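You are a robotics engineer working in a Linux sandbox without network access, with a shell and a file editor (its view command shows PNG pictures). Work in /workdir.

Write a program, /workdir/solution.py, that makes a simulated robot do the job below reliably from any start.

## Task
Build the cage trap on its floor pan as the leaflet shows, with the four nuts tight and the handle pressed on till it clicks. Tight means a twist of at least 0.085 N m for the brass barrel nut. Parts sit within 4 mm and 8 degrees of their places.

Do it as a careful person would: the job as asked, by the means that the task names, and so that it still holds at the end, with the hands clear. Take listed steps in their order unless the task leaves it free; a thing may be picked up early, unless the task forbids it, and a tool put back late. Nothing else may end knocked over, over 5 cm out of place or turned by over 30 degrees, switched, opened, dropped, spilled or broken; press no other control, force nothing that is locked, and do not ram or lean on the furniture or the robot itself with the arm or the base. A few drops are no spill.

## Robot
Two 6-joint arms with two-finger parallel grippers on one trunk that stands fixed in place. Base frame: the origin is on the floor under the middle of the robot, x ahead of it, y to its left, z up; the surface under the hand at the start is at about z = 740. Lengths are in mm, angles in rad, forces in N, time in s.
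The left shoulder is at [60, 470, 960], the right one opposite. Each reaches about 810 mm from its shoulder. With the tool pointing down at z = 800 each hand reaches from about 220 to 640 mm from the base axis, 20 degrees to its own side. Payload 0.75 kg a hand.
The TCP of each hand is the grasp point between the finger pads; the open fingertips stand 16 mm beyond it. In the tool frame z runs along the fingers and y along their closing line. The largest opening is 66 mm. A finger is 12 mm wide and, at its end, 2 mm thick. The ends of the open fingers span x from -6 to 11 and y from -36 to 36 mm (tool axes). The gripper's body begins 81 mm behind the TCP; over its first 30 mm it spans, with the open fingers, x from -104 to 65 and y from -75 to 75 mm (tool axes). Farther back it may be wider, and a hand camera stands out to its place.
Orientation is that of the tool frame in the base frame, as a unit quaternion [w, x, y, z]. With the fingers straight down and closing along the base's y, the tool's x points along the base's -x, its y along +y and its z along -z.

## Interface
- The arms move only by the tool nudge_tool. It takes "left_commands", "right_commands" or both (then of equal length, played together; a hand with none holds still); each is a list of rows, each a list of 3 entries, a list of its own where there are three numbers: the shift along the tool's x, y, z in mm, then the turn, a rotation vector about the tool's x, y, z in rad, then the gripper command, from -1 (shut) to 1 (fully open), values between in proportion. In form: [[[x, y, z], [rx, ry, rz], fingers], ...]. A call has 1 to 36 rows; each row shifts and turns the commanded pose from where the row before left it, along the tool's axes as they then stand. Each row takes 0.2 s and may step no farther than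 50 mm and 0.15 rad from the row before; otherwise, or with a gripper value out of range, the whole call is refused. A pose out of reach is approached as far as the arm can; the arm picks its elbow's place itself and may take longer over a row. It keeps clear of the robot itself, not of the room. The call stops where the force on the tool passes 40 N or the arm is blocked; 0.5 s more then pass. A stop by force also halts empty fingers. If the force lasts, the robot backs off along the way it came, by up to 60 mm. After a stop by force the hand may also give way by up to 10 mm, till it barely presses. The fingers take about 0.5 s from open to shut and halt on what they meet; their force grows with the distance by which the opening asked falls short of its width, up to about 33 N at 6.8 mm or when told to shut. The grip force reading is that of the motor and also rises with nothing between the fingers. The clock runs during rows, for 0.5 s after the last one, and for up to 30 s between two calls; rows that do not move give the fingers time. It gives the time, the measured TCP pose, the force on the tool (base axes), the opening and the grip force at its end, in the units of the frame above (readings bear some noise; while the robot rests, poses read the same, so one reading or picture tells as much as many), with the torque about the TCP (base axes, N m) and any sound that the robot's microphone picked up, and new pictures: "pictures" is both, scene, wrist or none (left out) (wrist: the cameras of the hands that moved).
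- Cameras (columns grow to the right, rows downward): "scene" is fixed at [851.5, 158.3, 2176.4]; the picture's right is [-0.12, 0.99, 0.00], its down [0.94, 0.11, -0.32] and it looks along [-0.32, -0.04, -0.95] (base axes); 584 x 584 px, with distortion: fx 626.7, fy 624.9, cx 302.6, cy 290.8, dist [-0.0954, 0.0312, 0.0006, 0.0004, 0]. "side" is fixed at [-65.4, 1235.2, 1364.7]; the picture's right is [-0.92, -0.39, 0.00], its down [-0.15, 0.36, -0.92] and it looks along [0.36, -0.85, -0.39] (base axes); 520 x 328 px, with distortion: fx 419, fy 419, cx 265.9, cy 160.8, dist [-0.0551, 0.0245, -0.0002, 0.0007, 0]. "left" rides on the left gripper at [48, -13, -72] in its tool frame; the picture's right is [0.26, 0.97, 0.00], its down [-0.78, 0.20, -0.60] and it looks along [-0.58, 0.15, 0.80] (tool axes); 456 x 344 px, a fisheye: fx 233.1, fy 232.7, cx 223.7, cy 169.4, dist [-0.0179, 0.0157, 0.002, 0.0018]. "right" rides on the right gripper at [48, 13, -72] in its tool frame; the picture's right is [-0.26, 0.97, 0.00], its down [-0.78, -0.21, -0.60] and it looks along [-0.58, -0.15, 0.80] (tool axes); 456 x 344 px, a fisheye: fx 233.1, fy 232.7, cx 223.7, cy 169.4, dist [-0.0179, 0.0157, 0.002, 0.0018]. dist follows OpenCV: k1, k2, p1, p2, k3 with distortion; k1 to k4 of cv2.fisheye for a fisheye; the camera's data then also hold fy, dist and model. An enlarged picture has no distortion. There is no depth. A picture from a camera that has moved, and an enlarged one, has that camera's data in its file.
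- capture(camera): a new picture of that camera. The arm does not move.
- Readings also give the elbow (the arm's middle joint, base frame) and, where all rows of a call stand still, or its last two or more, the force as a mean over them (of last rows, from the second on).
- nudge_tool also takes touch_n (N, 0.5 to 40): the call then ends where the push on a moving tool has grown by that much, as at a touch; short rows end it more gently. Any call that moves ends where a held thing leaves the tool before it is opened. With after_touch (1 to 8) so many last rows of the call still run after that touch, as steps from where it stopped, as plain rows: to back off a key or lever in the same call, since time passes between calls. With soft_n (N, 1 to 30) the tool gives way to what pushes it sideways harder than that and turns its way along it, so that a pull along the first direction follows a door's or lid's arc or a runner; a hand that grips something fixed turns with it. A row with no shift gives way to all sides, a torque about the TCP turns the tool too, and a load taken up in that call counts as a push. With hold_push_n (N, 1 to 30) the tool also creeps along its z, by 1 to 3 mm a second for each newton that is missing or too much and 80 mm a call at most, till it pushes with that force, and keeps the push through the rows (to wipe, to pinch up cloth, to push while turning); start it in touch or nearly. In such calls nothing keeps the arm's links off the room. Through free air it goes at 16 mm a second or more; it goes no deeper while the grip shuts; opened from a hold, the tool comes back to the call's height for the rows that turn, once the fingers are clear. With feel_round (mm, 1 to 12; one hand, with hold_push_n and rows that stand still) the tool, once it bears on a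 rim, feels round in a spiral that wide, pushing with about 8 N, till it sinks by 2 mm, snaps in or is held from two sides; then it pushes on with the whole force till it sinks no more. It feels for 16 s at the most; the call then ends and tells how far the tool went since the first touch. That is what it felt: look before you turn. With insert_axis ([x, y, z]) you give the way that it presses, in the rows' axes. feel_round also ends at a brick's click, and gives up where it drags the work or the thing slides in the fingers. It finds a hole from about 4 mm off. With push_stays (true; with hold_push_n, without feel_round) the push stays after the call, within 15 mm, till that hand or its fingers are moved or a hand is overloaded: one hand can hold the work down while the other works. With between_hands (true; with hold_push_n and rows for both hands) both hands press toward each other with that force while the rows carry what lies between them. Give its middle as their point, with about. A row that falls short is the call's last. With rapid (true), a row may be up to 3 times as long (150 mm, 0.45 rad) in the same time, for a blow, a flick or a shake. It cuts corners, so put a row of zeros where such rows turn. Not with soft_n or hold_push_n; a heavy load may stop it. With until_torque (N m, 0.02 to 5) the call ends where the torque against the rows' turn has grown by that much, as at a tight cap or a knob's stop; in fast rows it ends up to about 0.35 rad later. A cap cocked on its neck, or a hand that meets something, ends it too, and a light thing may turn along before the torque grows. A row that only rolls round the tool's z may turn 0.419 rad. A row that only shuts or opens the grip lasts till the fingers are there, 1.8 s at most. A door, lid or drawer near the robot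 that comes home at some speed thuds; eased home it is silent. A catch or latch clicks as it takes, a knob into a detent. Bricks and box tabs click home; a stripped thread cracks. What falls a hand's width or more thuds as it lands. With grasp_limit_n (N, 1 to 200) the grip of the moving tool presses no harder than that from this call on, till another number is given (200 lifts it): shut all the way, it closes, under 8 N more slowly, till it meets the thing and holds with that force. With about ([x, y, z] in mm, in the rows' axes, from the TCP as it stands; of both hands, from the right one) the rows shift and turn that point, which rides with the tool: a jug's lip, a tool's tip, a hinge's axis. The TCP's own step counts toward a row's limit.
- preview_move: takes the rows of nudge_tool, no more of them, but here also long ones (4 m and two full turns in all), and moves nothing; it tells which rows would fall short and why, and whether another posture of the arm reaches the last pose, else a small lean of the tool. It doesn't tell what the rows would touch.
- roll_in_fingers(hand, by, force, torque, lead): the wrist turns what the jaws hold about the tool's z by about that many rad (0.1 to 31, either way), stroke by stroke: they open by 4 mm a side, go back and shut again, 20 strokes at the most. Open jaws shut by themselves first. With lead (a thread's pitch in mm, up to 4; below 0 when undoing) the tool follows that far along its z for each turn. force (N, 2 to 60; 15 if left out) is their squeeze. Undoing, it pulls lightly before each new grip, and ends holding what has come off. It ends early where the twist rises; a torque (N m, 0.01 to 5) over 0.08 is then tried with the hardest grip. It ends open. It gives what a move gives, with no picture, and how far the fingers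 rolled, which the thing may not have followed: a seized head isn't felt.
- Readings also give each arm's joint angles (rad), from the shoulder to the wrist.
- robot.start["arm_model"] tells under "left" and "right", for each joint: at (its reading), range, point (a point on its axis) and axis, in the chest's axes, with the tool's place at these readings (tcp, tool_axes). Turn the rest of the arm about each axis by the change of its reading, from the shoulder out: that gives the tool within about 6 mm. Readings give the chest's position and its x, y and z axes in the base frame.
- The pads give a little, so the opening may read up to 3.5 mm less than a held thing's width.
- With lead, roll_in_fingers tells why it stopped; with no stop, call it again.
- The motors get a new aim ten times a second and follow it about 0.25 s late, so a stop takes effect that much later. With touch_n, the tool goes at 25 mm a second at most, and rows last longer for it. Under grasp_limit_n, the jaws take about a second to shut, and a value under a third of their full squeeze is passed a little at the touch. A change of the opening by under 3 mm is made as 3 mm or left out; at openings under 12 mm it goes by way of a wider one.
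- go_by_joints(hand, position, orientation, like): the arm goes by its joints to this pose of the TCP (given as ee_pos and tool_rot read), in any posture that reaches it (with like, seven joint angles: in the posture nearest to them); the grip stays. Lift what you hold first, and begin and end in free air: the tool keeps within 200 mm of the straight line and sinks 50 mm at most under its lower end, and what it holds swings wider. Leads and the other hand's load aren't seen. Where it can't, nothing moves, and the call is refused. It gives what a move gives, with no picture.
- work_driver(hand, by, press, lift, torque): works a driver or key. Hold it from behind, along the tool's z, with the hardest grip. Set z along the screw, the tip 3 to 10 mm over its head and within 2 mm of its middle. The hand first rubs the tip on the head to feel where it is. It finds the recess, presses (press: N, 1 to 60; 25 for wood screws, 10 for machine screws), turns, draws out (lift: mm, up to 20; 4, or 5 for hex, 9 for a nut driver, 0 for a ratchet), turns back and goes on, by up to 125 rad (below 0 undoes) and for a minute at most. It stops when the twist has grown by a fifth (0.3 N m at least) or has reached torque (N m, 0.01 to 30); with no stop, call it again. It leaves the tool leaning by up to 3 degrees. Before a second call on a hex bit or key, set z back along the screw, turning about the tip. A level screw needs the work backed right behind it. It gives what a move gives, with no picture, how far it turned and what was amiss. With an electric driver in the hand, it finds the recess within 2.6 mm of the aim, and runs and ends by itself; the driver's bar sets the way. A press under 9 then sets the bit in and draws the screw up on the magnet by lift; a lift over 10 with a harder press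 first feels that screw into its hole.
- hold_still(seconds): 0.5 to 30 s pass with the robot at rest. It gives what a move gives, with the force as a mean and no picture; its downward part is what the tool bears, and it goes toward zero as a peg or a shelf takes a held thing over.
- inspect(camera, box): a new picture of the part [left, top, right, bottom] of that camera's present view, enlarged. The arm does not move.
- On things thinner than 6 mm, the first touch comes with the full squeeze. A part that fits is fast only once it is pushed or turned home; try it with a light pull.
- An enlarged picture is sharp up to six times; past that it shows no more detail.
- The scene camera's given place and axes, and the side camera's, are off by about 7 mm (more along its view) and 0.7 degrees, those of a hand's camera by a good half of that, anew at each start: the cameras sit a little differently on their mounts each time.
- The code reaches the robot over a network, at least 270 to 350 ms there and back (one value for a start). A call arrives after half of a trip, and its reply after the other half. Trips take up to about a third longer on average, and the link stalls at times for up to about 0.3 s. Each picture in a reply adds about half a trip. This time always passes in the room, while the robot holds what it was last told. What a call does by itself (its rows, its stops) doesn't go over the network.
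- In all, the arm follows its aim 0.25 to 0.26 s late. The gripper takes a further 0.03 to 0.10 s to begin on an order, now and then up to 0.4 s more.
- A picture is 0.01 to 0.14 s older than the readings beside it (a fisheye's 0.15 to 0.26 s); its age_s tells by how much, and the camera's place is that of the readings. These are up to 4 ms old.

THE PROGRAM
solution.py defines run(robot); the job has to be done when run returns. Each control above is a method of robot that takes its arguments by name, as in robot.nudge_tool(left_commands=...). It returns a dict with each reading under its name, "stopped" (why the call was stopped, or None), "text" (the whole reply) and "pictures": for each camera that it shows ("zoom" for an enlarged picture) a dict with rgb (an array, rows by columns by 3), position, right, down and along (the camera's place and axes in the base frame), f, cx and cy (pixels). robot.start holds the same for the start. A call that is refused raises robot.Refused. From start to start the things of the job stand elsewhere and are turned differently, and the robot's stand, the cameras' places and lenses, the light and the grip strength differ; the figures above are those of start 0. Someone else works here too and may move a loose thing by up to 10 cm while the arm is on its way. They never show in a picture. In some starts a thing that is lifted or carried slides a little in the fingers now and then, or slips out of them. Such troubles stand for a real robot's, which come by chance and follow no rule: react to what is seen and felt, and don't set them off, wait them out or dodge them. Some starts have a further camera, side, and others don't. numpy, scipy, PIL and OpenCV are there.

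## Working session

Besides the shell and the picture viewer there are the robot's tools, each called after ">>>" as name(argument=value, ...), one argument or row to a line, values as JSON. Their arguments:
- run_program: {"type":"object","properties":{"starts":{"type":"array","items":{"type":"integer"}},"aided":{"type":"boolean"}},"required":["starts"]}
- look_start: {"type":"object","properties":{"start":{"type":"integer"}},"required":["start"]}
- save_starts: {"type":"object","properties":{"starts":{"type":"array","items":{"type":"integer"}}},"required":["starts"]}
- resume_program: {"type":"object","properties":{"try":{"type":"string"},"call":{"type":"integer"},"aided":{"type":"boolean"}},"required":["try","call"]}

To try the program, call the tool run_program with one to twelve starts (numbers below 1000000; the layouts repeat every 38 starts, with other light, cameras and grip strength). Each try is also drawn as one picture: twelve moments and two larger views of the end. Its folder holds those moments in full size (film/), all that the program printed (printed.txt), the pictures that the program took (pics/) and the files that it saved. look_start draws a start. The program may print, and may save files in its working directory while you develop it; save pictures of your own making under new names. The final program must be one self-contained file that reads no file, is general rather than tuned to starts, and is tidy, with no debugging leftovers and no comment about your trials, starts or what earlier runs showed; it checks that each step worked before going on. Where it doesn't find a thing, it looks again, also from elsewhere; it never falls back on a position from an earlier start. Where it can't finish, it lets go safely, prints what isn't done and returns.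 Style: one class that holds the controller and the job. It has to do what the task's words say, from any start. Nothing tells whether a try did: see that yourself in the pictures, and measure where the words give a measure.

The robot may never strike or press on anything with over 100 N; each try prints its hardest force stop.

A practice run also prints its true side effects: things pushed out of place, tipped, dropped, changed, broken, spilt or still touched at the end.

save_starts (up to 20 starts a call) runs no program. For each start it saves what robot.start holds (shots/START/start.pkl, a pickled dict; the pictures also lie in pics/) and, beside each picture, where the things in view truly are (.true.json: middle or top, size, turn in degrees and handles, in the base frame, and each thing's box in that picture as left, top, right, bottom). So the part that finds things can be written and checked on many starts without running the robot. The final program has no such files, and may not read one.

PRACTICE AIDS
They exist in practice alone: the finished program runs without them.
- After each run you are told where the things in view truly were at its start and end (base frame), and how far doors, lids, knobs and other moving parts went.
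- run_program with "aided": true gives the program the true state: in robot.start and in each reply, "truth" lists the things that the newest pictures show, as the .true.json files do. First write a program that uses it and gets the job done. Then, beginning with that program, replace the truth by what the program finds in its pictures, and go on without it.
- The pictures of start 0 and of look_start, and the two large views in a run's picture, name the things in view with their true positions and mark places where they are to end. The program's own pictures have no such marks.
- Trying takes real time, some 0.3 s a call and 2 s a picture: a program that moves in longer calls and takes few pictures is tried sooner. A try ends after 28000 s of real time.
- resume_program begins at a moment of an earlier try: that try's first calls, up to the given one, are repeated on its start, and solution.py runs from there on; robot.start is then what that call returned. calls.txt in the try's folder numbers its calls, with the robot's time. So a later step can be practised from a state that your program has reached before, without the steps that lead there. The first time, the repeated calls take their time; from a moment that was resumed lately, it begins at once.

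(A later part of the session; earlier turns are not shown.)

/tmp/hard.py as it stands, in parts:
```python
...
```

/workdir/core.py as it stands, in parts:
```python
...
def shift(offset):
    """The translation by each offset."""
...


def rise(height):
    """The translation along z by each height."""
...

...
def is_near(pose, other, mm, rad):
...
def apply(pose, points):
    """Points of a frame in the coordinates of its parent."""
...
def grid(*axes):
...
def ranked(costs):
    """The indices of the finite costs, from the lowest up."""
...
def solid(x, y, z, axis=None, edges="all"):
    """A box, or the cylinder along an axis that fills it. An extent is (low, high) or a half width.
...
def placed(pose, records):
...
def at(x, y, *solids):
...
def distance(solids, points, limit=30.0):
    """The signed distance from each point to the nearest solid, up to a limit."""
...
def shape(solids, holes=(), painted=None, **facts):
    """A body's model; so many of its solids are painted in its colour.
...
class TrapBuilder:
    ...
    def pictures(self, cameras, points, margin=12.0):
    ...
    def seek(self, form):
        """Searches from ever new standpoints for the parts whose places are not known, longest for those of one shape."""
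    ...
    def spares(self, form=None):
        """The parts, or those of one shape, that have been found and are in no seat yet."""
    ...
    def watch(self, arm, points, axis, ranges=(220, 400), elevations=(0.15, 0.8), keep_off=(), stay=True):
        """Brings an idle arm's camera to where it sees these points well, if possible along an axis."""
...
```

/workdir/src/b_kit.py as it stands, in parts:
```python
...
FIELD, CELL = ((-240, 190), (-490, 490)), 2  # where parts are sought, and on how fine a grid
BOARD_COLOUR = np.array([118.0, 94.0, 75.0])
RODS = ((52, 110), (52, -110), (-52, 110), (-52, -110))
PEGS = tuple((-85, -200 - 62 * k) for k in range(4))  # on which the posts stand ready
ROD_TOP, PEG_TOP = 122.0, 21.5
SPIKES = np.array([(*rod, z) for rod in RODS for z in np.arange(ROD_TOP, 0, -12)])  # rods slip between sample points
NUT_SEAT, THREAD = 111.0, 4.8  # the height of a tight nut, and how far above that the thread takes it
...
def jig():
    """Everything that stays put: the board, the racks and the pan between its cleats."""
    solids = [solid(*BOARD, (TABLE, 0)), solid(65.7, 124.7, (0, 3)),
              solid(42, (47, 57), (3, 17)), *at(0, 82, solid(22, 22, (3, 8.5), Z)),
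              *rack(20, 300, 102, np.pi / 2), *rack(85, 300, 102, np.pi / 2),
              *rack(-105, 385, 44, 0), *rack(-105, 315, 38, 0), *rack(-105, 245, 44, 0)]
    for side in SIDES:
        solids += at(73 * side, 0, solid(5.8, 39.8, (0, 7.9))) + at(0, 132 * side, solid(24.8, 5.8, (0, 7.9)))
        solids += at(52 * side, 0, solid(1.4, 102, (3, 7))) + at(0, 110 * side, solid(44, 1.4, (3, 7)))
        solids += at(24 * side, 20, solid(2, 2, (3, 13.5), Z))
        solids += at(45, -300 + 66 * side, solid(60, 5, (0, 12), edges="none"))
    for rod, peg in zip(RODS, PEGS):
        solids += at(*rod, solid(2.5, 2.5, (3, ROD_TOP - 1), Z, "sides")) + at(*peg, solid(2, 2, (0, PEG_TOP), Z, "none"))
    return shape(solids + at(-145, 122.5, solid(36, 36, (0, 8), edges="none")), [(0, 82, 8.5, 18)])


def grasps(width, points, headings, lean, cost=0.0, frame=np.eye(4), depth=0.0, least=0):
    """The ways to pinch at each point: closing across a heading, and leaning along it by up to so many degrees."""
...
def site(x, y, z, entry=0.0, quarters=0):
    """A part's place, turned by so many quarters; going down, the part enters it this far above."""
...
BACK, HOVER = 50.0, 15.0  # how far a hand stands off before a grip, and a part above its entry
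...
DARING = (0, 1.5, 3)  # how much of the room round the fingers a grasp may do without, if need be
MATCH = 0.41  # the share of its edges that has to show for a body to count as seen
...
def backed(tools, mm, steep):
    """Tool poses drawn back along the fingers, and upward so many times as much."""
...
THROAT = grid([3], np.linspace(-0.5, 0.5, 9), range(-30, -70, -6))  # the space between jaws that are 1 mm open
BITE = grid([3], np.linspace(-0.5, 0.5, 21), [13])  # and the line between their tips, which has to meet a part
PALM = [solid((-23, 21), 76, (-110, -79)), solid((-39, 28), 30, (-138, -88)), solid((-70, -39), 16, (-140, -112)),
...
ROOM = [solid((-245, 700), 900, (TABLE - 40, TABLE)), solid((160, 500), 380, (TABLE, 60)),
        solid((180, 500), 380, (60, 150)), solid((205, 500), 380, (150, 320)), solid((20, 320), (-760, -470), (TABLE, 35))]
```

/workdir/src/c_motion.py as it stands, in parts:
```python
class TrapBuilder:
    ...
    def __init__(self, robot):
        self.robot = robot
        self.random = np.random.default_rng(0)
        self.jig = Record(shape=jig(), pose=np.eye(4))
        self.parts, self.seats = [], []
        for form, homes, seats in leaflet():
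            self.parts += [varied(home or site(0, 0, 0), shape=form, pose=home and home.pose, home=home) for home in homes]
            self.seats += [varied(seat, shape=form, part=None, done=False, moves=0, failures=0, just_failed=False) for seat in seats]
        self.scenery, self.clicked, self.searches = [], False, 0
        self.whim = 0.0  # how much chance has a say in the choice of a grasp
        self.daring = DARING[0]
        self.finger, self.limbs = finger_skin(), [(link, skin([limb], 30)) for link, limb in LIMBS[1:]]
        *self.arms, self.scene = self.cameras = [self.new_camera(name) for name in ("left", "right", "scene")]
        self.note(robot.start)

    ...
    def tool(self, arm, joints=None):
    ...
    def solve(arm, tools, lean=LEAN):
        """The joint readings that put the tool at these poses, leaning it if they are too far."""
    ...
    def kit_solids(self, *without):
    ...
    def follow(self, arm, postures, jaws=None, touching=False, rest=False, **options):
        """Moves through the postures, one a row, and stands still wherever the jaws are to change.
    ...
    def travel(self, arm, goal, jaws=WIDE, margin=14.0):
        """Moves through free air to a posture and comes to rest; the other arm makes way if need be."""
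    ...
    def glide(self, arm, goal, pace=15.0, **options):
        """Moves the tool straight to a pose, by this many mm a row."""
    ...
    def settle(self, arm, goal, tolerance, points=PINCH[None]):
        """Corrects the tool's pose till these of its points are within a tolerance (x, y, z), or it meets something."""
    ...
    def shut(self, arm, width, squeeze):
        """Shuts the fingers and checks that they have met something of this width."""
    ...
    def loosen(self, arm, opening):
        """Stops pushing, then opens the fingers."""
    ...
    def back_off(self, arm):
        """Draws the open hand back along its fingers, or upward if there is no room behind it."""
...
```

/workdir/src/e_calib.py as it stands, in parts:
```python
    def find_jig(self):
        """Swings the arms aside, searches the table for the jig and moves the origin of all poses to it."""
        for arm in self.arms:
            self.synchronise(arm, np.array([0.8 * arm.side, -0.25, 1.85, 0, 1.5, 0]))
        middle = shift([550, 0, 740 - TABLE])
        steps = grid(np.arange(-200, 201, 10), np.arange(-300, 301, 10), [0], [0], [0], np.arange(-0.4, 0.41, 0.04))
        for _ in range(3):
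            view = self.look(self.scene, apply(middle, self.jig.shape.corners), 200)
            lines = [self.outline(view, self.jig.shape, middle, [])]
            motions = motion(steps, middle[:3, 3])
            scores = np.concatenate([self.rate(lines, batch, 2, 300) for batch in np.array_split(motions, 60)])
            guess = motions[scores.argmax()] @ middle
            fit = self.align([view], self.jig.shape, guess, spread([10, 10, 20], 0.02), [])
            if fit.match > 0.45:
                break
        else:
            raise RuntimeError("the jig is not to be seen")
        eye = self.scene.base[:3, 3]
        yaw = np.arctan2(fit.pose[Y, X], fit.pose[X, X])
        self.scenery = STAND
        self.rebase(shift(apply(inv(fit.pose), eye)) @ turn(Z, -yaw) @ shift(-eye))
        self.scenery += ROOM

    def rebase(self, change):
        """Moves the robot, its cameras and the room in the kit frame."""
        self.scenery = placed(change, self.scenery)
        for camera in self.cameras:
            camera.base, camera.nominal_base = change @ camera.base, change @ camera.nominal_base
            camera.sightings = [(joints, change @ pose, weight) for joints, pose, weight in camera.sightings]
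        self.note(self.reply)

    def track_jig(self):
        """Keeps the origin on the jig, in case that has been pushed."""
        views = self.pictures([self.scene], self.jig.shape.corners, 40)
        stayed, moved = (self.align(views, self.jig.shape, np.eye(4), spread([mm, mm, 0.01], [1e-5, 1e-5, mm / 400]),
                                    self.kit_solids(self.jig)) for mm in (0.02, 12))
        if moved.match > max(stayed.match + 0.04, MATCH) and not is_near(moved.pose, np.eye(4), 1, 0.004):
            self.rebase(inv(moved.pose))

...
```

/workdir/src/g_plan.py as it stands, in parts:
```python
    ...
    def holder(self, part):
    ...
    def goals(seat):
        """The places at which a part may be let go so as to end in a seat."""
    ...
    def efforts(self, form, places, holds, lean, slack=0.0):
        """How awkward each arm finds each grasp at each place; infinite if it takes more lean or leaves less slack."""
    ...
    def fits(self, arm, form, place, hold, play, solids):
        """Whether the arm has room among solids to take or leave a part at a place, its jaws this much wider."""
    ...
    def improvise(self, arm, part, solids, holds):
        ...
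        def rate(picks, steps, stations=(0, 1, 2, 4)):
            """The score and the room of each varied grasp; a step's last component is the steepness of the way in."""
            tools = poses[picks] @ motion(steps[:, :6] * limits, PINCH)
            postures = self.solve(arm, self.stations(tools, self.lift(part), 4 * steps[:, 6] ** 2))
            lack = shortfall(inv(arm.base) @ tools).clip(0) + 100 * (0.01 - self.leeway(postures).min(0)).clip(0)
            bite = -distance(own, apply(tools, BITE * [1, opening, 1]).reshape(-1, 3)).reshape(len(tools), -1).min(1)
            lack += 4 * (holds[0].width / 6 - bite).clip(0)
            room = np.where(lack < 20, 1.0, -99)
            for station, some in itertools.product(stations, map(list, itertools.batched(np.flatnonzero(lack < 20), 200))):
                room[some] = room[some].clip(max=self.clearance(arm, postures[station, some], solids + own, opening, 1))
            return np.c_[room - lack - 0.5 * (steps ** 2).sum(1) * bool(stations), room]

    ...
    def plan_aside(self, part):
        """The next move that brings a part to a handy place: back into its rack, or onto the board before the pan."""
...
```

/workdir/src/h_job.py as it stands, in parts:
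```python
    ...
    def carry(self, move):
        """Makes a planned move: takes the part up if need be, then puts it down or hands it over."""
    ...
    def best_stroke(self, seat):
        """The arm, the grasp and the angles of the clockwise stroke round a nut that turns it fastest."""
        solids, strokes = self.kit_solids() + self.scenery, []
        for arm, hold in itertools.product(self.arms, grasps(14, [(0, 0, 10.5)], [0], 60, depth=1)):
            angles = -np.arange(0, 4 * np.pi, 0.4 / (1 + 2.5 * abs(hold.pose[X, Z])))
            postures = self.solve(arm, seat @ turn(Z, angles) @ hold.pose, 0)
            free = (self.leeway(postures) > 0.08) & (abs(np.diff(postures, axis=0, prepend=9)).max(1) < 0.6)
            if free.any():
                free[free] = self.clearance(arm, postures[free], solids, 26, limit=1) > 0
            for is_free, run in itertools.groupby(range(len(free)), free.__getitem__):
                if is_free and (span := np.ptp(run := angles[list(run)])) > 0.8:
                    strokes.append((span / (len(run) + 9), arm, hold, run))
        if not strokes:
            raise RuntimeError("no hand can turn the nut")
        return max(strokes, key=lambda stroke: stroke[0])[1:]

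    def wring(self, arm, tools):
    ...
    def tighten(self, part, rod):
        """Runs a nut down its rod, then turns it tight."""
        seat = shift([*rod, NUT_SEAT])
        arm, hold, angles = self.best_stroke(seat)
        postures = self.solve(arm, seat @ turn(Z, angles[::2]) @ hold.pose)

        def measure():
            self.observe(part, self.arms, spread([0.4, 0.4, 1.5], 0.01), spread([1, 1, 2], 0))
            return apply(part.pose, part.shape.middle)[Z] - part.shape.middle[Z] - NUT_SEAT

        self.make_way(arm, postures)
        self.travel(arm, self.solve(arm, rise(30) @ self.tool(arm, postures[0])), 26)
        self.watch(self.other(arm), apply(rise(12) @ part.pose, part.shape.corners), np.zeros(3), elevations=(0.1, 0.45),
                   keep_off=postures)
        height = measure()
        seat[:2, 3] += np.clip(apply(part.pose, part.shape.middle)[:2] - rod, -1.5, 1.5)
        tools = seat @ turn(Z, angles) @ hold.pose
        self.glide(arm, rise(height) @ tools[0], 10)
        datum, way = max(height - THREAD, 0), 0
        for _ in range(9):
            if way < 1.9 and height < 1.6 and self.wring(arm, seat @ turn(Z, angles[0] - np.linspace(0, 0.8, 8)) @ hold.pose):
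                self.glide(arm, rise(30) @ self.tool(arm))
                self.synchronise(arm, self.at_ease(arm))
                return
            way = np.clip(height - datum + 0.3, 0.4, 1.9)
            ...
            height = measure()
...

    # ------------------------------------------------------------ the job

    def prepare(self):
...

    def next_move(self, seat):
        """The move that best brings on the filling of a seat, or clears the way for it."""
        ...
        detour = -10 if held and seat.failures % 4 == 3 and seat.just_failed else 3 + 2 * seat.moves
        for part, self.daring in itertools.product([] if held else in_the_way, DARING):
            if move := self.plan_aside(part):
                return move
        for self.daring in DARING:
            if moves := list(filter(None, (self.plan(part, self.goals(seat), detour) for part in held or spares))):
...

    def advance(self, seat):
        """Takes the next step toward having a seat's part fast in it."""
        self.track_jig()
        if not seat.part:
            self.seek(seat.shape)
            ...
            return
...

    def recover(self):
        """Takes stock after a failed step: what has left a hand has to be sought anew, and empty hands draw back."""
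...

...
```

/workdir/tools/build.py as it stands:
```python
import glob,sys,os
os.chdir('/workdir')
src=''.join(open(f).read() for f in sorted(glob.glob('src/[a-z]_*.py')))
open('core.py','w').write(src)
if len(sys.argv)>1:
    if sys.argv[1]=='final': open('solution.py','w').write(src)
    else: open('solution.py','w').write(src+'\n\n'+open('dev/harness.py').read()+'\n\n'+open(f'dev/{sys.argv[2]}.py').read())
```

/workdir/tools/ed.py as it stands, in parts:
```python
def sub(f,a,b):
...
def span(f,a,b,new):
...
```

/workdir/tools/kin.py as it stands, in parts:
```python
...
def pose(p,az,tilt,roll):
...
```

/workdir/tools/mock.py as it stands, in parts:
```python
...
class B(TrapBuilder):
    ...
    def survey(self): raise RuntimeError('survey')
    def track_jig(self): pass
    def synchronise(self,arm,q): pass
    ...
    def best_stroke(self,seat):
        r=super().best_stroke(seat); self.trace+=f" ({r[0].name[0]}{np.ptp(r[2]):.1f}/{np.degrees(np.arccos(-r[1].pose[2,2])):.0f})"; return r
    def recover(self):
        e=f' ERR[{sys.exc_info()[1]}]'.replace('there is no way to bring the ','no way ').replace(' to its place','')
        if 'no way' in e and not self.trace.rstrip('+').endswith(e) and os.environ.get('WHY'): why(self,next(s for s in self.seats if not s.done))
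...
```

```bash
cd /workdir; python3 - <<'E'
import sys; sys.path.insert(0,'tools')
from ed import *
span('src/g_plan.py','''            bite = -distance(''','''            room = np.where''','''            gaps = distance(own, apply(tools, BITE.reshape(-1, 3) * [1, opening, 1]).reshape(-1, 3))
            bite = opening * (0.5 - gaps).clip(0, 1).reshape(-1, *BITE.shape[:2]).mean(2).max(1)
            lack += 1.5 * (holds[0].width - 1.5 - bite).clip(0)
''')
sub('src/b_kit.py','''BITE = grid([3], np.linspace(-0.5, 0.5, 21), [13])  # and the line between their tips, which has to meet a part''',
'''BITE = grid((1, 5), np.linspace(-0.48, 0.48, 25), [13]).reshape(2, -1, 3)  # and two lines between their tips''')
E
python3 tools/build.py; cd tools; (OMP_NUM_THREADS=1 python3 hard.py 14 lever > /tmp/a.txt & OMP_NUM_THREADS=1 python3 hard.py 16 handle; wait; cat /tmp/a.txt)
```

```text
[ 127.56 -112.03   -8.79] z [ 1.   -0.03  0.  ] y [ 0.03  1.   -0.  ]
8s right 14.6 -3.9 15 0.7 [ 1.31  0.24 -6.33  0.09 -0.49 -0.  ] z [ 0.49  0.19 -0.85] y [ 0.87 -0.11  0.48] (-3.1, (-3.4, 2, array([-13.38, -27.12, -14.  ]), array([ 112.12, -158.82,   -0.91])), 0.06)
8s right 15.6 -3.9 15 0.4 [ 1.31  0.19 -6.75  0.08 -0.49  0.  ] z [ 0.49  0.18 -0.85] y [ 0.87 -0.1   0.48] (-3.1, (-3.2, 2, array([-13.38, -27.12, -14.  ]), array([ 111.74, -158.41,   -0.78])), 0.05)
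8s right 16.0 -6.0 15 0.0 [ 1.05  0.53 -4.57  0.2  -0.42 -0.  ] z [ 0.46  0.37 -0.8 ] y [-0.89  0.22 -0.41] (-6.8, (-6.4, 2, array([ 15.26,  27.12, -14.  ]), array([ 113.65, -153.08,   -3.99])), 0.08)
[122.17  79.49   0.07] z [ 0. -0.  1.] y [ 0.72 -0.69 -0.  ]
6s left 5.1 -0.3 3 0.0 [-1.27  0.72 -0.08 -0.06 -0.1   0.02] z [ 0.02 -0.43 -0.9 ] y [ 0.95  0.29 -0.12] (0.5, (1.2, 2, array([-25.6, -35. , -70. ]), array([ 59.31, 115.63,  99.02])), 0.05)
6s left 6.7 -0.6 3 0.2 [-0.6   0.34 -0.09 -0.06 -0.11  0.01] z [ 0.01 -0.44 -0.9 ] y [ 0.95  0.28 -0.13] (0.2, (0.4, 2, array([ 1.17,  5.  , 16.  ]), array([ 89.47, 112.93,   4.91])), 0.04)
6s left 11.4 -3.3 3 0.0 [ 1.37 -1.49 -0.08  0.08  0.07  0.12] z [ 0.11 -0.47 -0.88] y [0.99 0.05 0.1 ] (-2.5, (-1.5, 2, array([-16.65, -25.35, -23.  ]), array([ 55.04, 112.54,  46.8 ])), 0.18)
```

```bash
cd /workdir
cd tools; (OMP_NUM_THREADS=1 python3 mock.py 14 12 13 5 > /tmp/a.txt & OMP_NUM_THREADS=1 python3 mock.py 2 19 4 18; wait; cat /tmp/a.txt); cd ..; python3 tools/build.py dev job
```

```text
2 (100, -150) OK sim 995 calls 426 pics 143 cpu 17 plan 10 route 3  |trea R |cup R |guar Lair R |post Rdown L,  R,  R,  R |pane Lair R16,  Lair R |pane L8 |roof R |nut R (l0.9/45),  R (r2.1/30),  R (l2.1/38),  R (r5.2/0) |hand Rair L3.0 |leve R |shut Lair R
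19 (50, -150) OK sim 986 calls 425 pics 142 cpu 21 plan 12 route 3  |trea R |cup R |guar L |post Rdown L,  R,  R,  R |pane Lair R,  L |pane L |roof R |nut Rdown2~0.19/0.0 R (l1.6/45),  R (r5.2/0),  R (l2.5/30),  R (r5.2/0) |hand R3.0 |leve R |shut Lair R
4 (0, 50) OK sim 943 calls 407 pics 137 cpu 68 plan 56 route 3  |trea L |cup L |guar L |post L,  R,  L,  R |pane L,  L |pane L |roof Rair L |nut L (l5.2/0),  R (r2.0/45),  Rdown L (l5.2/0),  L~0.01/0.0 (l2.4/8) |hand R3.0 |leve Lair~0.28/0.0 R |shut L
18 (100, 0) OK sim 1164 calls 484 pics 172 cpu 71 plan 53 route 7  |trea L3 |cup L3 |guar L |post Rdown~0.04/0.0[nut] Ldown~0.32/-6.0[lever] Rdown L,  Rdown R,  Rdown L,  R |pane L16,  L |pane L |roof Rair L |nut L (l1.6/23),  R (r1.2/45),  Rdown L (l5.2/0),  R (r2.0/23) |hand Rdown L3.0 |leve Rdown R |shut Lair R
14 (50, -50) OK sim 1010 calls 432 pics 147 cpu 35 plan 24 route 4  |trea L3 |cup R |guar L |post Ldown~0.11/-0.6[lever] Rdown L,  R,  R,  R |pane L8,  L |pane L |roof R |nut Rdown L (l2.0/23),  R (r2.0/23),  R (l5.2/0),  R (r5.2/0) |hand Rair L3.0 |leve R |shut Lair R
Trying again, since no hand can turn the nut.
Trying again, since no hand can turn the nut.
Trying again, since no hand can turn the nut.
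Trying again, since no hand can turn the nut.
Trying again, since no hand can turn the nut.
Trying again, since no hand can turn the nut.
Trying again, since no hand can turn the nut.
Trying again, since no hand can turn the nut.
Trying again, since no hand can turn the nut.
Trying again, since no hand can turn the nut.
Trying again, since no hand can turn the nut.
Trying again, since no hand can turn the nut.
12 (150, 0) FAILED sim 1773 calls 801 pics 372 cpu 94 plan 75 route 5  |trea L3 |cup Rdown Rdown Rdown Rdown Rdown Rdown Rdown Rdown Rdown Rdown Rdown Rdown Rdown Rdown Rdown Rdown Rdown FAIL[the bait cup does not get to its place] |guar L |post Rdown[handle] Rdown[handle] Rdown[handle] Rdown[handle] Rdown L,  Rdown R10,  Rdown L,  R |pane Ldown Ldown Ldown Ldown Ldown Ldown Ldown Ldown Ldown Ldown Ldown Ldown Ldown Ldown Ldown Ldown Ldown FAIL[the long panel does not get to its place],  Lair~0.27/0.0 R16 |pane L |roof Rair L |nut Rdown L (l1.6/45),  R ERR[no hand can turn the nut]+++++++++++ FAIL[the nut does not get to its place],  Rdown L (l2.1/8),  R (r1.6/38) |hand Rdown L3.0 |leve R |shut Lair R
13 (100, -50) OK sim 1088 calls 460 pics 160 cpu 36 plan 26 route 4  |trea L3 |cup Rdown L |guar L |post Rdown~0.04/0.0[nut] Rdown Ldown[nut] Rdown[handle] L,  R,  Rdown L,  R |pane L16,  L |pane L |roof R |nut L (l1.8/30),  R (r1.6/38),  R (l5.2/0),  R (r2.7/8) |hand L3.0 |leve R |shut Lair R
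5 (100, -100) OK sim 1068 calls 448 pics 152 cpu 27 plan 18 route 4  |trea L3 |cup Rdown~0.51/-0.6 R |guar L |post Rdown L,  R,  R,  R |pane Lair R25,  L |pane L |roof R |nut Rdown2 L (l1.4/45),  R (r2.1/38),  R (l2.5/23),  R (r5.2/0) |hand Rdown R3.0 |leve R |shut Lair R
```

```bash
cd /workdir/tools; (OMP_NUM_THREADS=1 python3 mock.py 12,110,0 32,110,0 52,110,-100 72,110,50 | grep -v "^Trying" > /tmp/a.txt & OMP_NUM_THREADS=1 python3 mock.py 92,110,-50 112,110,-150 132,120,0 152,100,50 | grep -v "^Trying"; wait; cat /tmp/a.txt) | sed 's/\( [LR]down\)\{5,\}/ LOOP/g'
```

```text
92 (110, -50) FAILED sim 1776 calls 783 pics 356 cpu 104 plan 84 route 7  |trea L3 |cup LOOP FAIL[the bait cup does not get to its place] |guar L |post Rdown Rdown[handle] L,  Rdown R,  Rdown L,  R |pane LOOP FAIL[the long panel does not get to its place],  Lair~0.16/0.0 R |pane L |roof Rair L |nut Rdown2~0.17/0.0 L (l1.6/45),  R (r1.6/45),  L (l2.7/15),  R (r2.1/8) |hand Rdown L3.0 |leve R |shut Lair R
112 (110, -150) FAILED sim 932 calls 405 pics 137 cpu 22 plan 13 route 3  |trea R3 |cup R |guar Lair R |post Rdown L,  R,  R,  R |pane Lair R25,  Lair~0.22/0.0 R |pane L8 |roof R |nut L ERR[no hand can turn the nut]+++++++++++ FAIL[the nut does not get to its place],  R (r2.1/38),  R (l1.7/38),  R (r5.2/0) |hand R3.0 |leve R |shut Lair R
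132 (120, 0) OK sim 1074 calls 466 pics 162 cpu 36 plan 27 route 3  |trea L3 |cup Rdown L3 |guar L |post Rdown L,  Rdown R,  Rdown L,  R |pane L25,  L~0.12/0.0 |pane L |roof Rair L |nut L (l2.0/45),  R (r1.0/45),  L (l5.2/0),  R (r2.0/30) |hand Rdown L3.0 |leve Rdown R |shut Lair R
152 (100, 50) OK sim 1060 calls 457 pics 160 cpu 29 plan 19 route 3  |trea L3 |cup Rdown L3 |guar L |post Rdown[handle] Rdown L,  Rdown R,  L,  R |pane L16,  L |pane L |roof Rair L |nut Rdown2 L (l2.0/23),  R (r0.8/52),  L (l5.2/0),  R (r1.9/38) |hand Rdown L3.0 |leve L |shut L
12 (110, 0) OK sim 1069 calls 460 pics 162 cpu 31 plan 22 route 4  |trea L3 |cup L3 |guar L |post Rdown L,  Rdown R,  Rdown L,  R |pane L25,  L |pane L |roof Rair L |nut Rdown L (l1.8/30),  R (r0.9/45),  Rdown L (l5.2/0),  R (r2.0/30) |hand Rdown L3.0 |leve R |shut Lair R
32 (110, 0) FAILED sim 1054 calls 448 pics 155 cpu 127 plan 29 route 3  |trea L3 |cup L |guar L |post Rdown[nut] Rdown Rdown[nut] L,  Rdown R,  Rdown L,  R |pane L25,  L |pane L |roof Rair L |nut L (l2.1/38),  R (r1.2/45),  L (l5.2/0),  R (r2.0/23) |hand Rdown L3.0 |leve ERR[no way lever]+++++++++++ FAIL[the lever does not get to its place] |shut Lair R
52 (110, -100) OK sim 999 calls 430 pics 142 cpu 21 plan 11 route 3  |trea L6 |cup R |guar L |post Rdown L,  R,  Rdown L,  R |pane Lair R25,  L8 |pane L8 |roof R |nut L (l1.3/45),  R (r2.0/45),  R (l2.0/23),  R (r5.2/0) |hand R3.0 |leve R |shut Lair R
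72 (110, 50) OK sim 992 calls 424 pics 145 cpu 26 plan 15 route 5  |trea L3 |cup L |guar L |post Rdown L,  Rdown R,  L,  R |pane L25,  L |pane L |roof Rair L |nut L (l1.8/23),  R (r0.8/52),  L (l5.2/0),  R (r2.0/45) |hand L3.0 |leve Rdown R |shut L
```

```bash
cd /workdir; python3 - <<'E'
import sys; sys.path.insert(0,'tools')
from ed import *
sub('src/b_kit.py','''    return shape(solids + at(-145, 122.5, solid(36, 36, (0, 8), edges="none")), [(0, 82, 8.5, 18)])''',
'''    holds = grasps(18, [(-153, 385, 9), (-147, 315, 9)], (0, 180), 60)
    holds += grasps(4, [(*peg, 12) for peg in PEGS], (90, -90), 45)
    return shape(solids + at(-145, 122.5, solid(36, 36, (0, 8), edges="none")), [(0, 82, 8.5, 18)], grasps=holds)''')
sub('src/b_kit.py','''BOARD_COLOUR =''','''DRAW = 38.0  # how far the board may be drawn toward the robot
BOARD_COLOUR =''')
sub('src/c_motion.py','''        self.scenery, self.clicked, self.searches = [], False, 0
''','''        self.scenery, self.clicked, self.searches = [], False, 0
        self.board_start = np.eye(4)
''')
sub('src/e_calib.py','''        self.scenery += ROOM
''','''        self.scenery, self.board_start = self.scenery + ROOM, np.eye(4)
''')
sub('src/e_calib.py','''        self.scenery = placed(change, self.scenery)
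''','''        self.scenery, self.board_start = placed(change, self.scenery), change @ self.board_start
''')
span('src/e_calib.py','''    def track_jig(self):''','''        stayed, moved''','''    def track_jig(self, cameras, least=1.0):
        """Keeps the origin on the jig, in case that has moved by at least so much."""
        views = self.pictures(cameras, self.jig.shape.corners, 40)
''')
sub('src/e_calib.py','''stayed.match + 0.04, MATCH) and not is_near(moved.pose, np.eye(4), 1, 0.004):''','''stayed.match + 0.04 * least, MATCH) and not is_near(moved.pose, np.eye(4), least, least / 250):''')
sub('src/h_job.py','''        if not strokes:
            raise RuntimeError("no hand can turn the nut")
        return max(strokes, key=lambda stroke: stroke[0])[1:]
''','''        return max(strokes, key=lambda stroke: stroke[0], default=())[1:]
''')
sub('src/h_job.py','''that turns it fastest."""''','''that turns it fastest, if there is one."""''')
sub('src/h_job.py','''        arm, hold, angles = self.best_stroke(seat)
''','''        if not (stroke := self.best_stroke(seat)):
            raise RuntimeError("no hand can turn the nut")
        arm, hold, angles = stroke
''')
sub('src/h_job.py','''    # ------------------------------------------------------------ the job
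''','''    # ------------------------------------------------------------ the board

    def is_too_far(self, seat):
        """Whether the board has to come nearer, and still may, for the hands to work at a seat."""
        if self.board_start[X, 3] > DRAW - 10 or min(arm.base[X, 3] for arm in self.arms) > -490:
            return False
        form, goals, solids, self.daring = seat.shape, self.goals(seat), self.kit_solids() + self.scenery, DARING[0]
        if seat.part:
            return form.name == "nut" and not self.best_stroke(rise(-THREAD) @ seat.pose)
        return seat.moves + seat.failures > 7 or not any(
            self.fits(self.arms[a], form, goals[k], form.grasps[g], 10, solids)
            for a, k, g in ranked(self.efforts(form, goals, form.grasps, form.lean)))

    def grip_board(self, arm):
        """Grips a rack, a peg or the foot of a post at the arm's own end of the board."""
        holds, place, solids = list(self.jig.shape.grasps), site(0, 0, 0), self.kit_solids() + self.scenery
        for part in self.spares():
            holds += placed(part.pose, grasps(20, [(0, -3, 18)], (0, 180), 75)) * (part.entry == PEG_TOP)
        for a, _, g in ranked(self.efforts(self.jig.shape, [place], holds, 0, 0.1)):
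            goal, width = holds[g].pose, holds[g].width
            if self.arms[a] is arm and arm.side * goal[Y, 3] > 290 and self.fits(arm, self.jig.shape, place, holds[g], 14, solids):
                self.travel(arm, self.solve(arm, backed(goal, BACK, 0)), width + 14)
                self.glide(arm, goal, 10)
                self.settle(arm, goal, 1.6)
                self.shut(arm, width, 200)
                return self.tool(arm)
        raise RuntimeError(f"the {arm.name} hand finds no hold on the board")

    def draw_board(self):
        """Draws the board a little nearer with both hands, once the parts that lie beside it have been put onto it."""
        strays = [part for part in self.spares() if self.holder(part) or apply(part.pose, part.shape.skin)[:, Z].min() < -5]
        if move := self.clearing_move(sorted(strays, key=lambda part: not self.holder(part))):
            self.carry(move)
            return
        if strays:
            raise RuntimeError(f"the {strays[0].shape.name} cannot be put onto the board")
        grips, leads = [self.grip_board(arm) for arm in self.arms], np.zeros(2)
        ways = [DRAW - (self.board_start @ grip - grip)[X, 3] for grip in grips]

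        def moves():
            return np.array([(self.tool(arm) - grip)[:3, 3] for arm, grip in zip(self.arms, grips)]) * [1, 1, 0]

        try:
            while (rests := ways + moves()[:, X]).max() > 3 and rests.min() > -2 and (leads + moves()[:, X]).max() < 25:
                leads[a := rests.argmax()] += 3
                self.follow(self.arms[a], self.solve(self.arms[a], shift([[-leads[a], 0, 0]]) @ grips[a]), touching=True)
        finally:
            self.rebase(shift(-moves().mean(0)))
        for arm in self.arms:
            self.loosen(arm, arm.opening + 14)
        for arm in self.arms:
            self.back_off(arm)
            self.watch(arm, SPIKES, np.zeros(3), (300, 400), (0.8, 1.3), stay=False)
        self.track_jig(self.arms, 0)

    # ------------------------------------------------------------ the job
''')
sub('src/h_job.py','''        for part, self.daring in itertools.product([] if held else in_the_way, DARING):
            if move := self.plan_aside(part):
                return move
''','''        if not held and (move := self.clearing_move(in_the_way)):
            return move
''')
sub('src/h_job.py','''    def next_move(self, seat):''','''    def clearing_move(self, parts):
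        """A move that brings one of these parts toward a handy place, or None."""
        for part, self.daring in itertools.product(parts, DARING):
            if move := self.plan_aside(part):
                return move
        return None

    def next_move(self, seat):''')
span('src/h_job.py','''        self.track_jig()
''','''    def recover(self)''','''        self.track_jig([self.scene])
        if not seat.part:
            self.seek(seat.shape)
        if self.is_too_far(seat):
            self.draw_board()
        elif not seat.part:
            self.carry(self.next_move(seat))
        else:
            if seat.shape.name == "nut":
                self.tighten(seat.part, seat.pose[:2, 3])
            seat.done = True

''')
sub('tools/mock.py','def track_jig(self): pass','''def track_jig(self,*a): pass
    def draw_board(self): self.trace+=' DRAW'; super().draw_board(); self.trace+='%.0f'%self.board_start[0,3]''')
sub('tools/mock.py','r=super().best_stroke(seat); self.trace+=f','r=super().best_stroke(seat)\n        if not r or sys._getframe(1).f_code.co_name!="tighten": return r\n        self.trace+=f')
E
python3 tools/build.py; cd tools; (OMP_NUM_THREADS=1 python3 mock.py 12 32,150,0 52,150,-100  | grep -v "^Trying" > /tmp/a.txt & OMP_NUM_THREADS=1 python3 mock.py 92,110,-50 112,110,-150 132,150,-50 | grep -v "^Trying"; wait; cat /tmp/a.txt) 2>&1 | sed 's/\( [LR]down\)\{5,\}/ LOOP/g'
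```

```text
Still running in the background as job /tmp/bash_jobs.1000/ca18048630c7 (pid 8363).
```

```bash
cd /workdir; J=/tmp/bash_jobs.1000/ca18048630c7; ls $J; cat $J/rc; tail -30 $J/stdout; tail -30 /tmp/a.txt; ps aux | grep python | head
```

```text
pid
stderr
stdout
waiter
agent     8507  0.0  0.0   4320  2672 ?        S    08:05   0:00 grep pythoncat: /tmp/bash_jobs.1000/ca18048630c7/rc: No such file or directory
```

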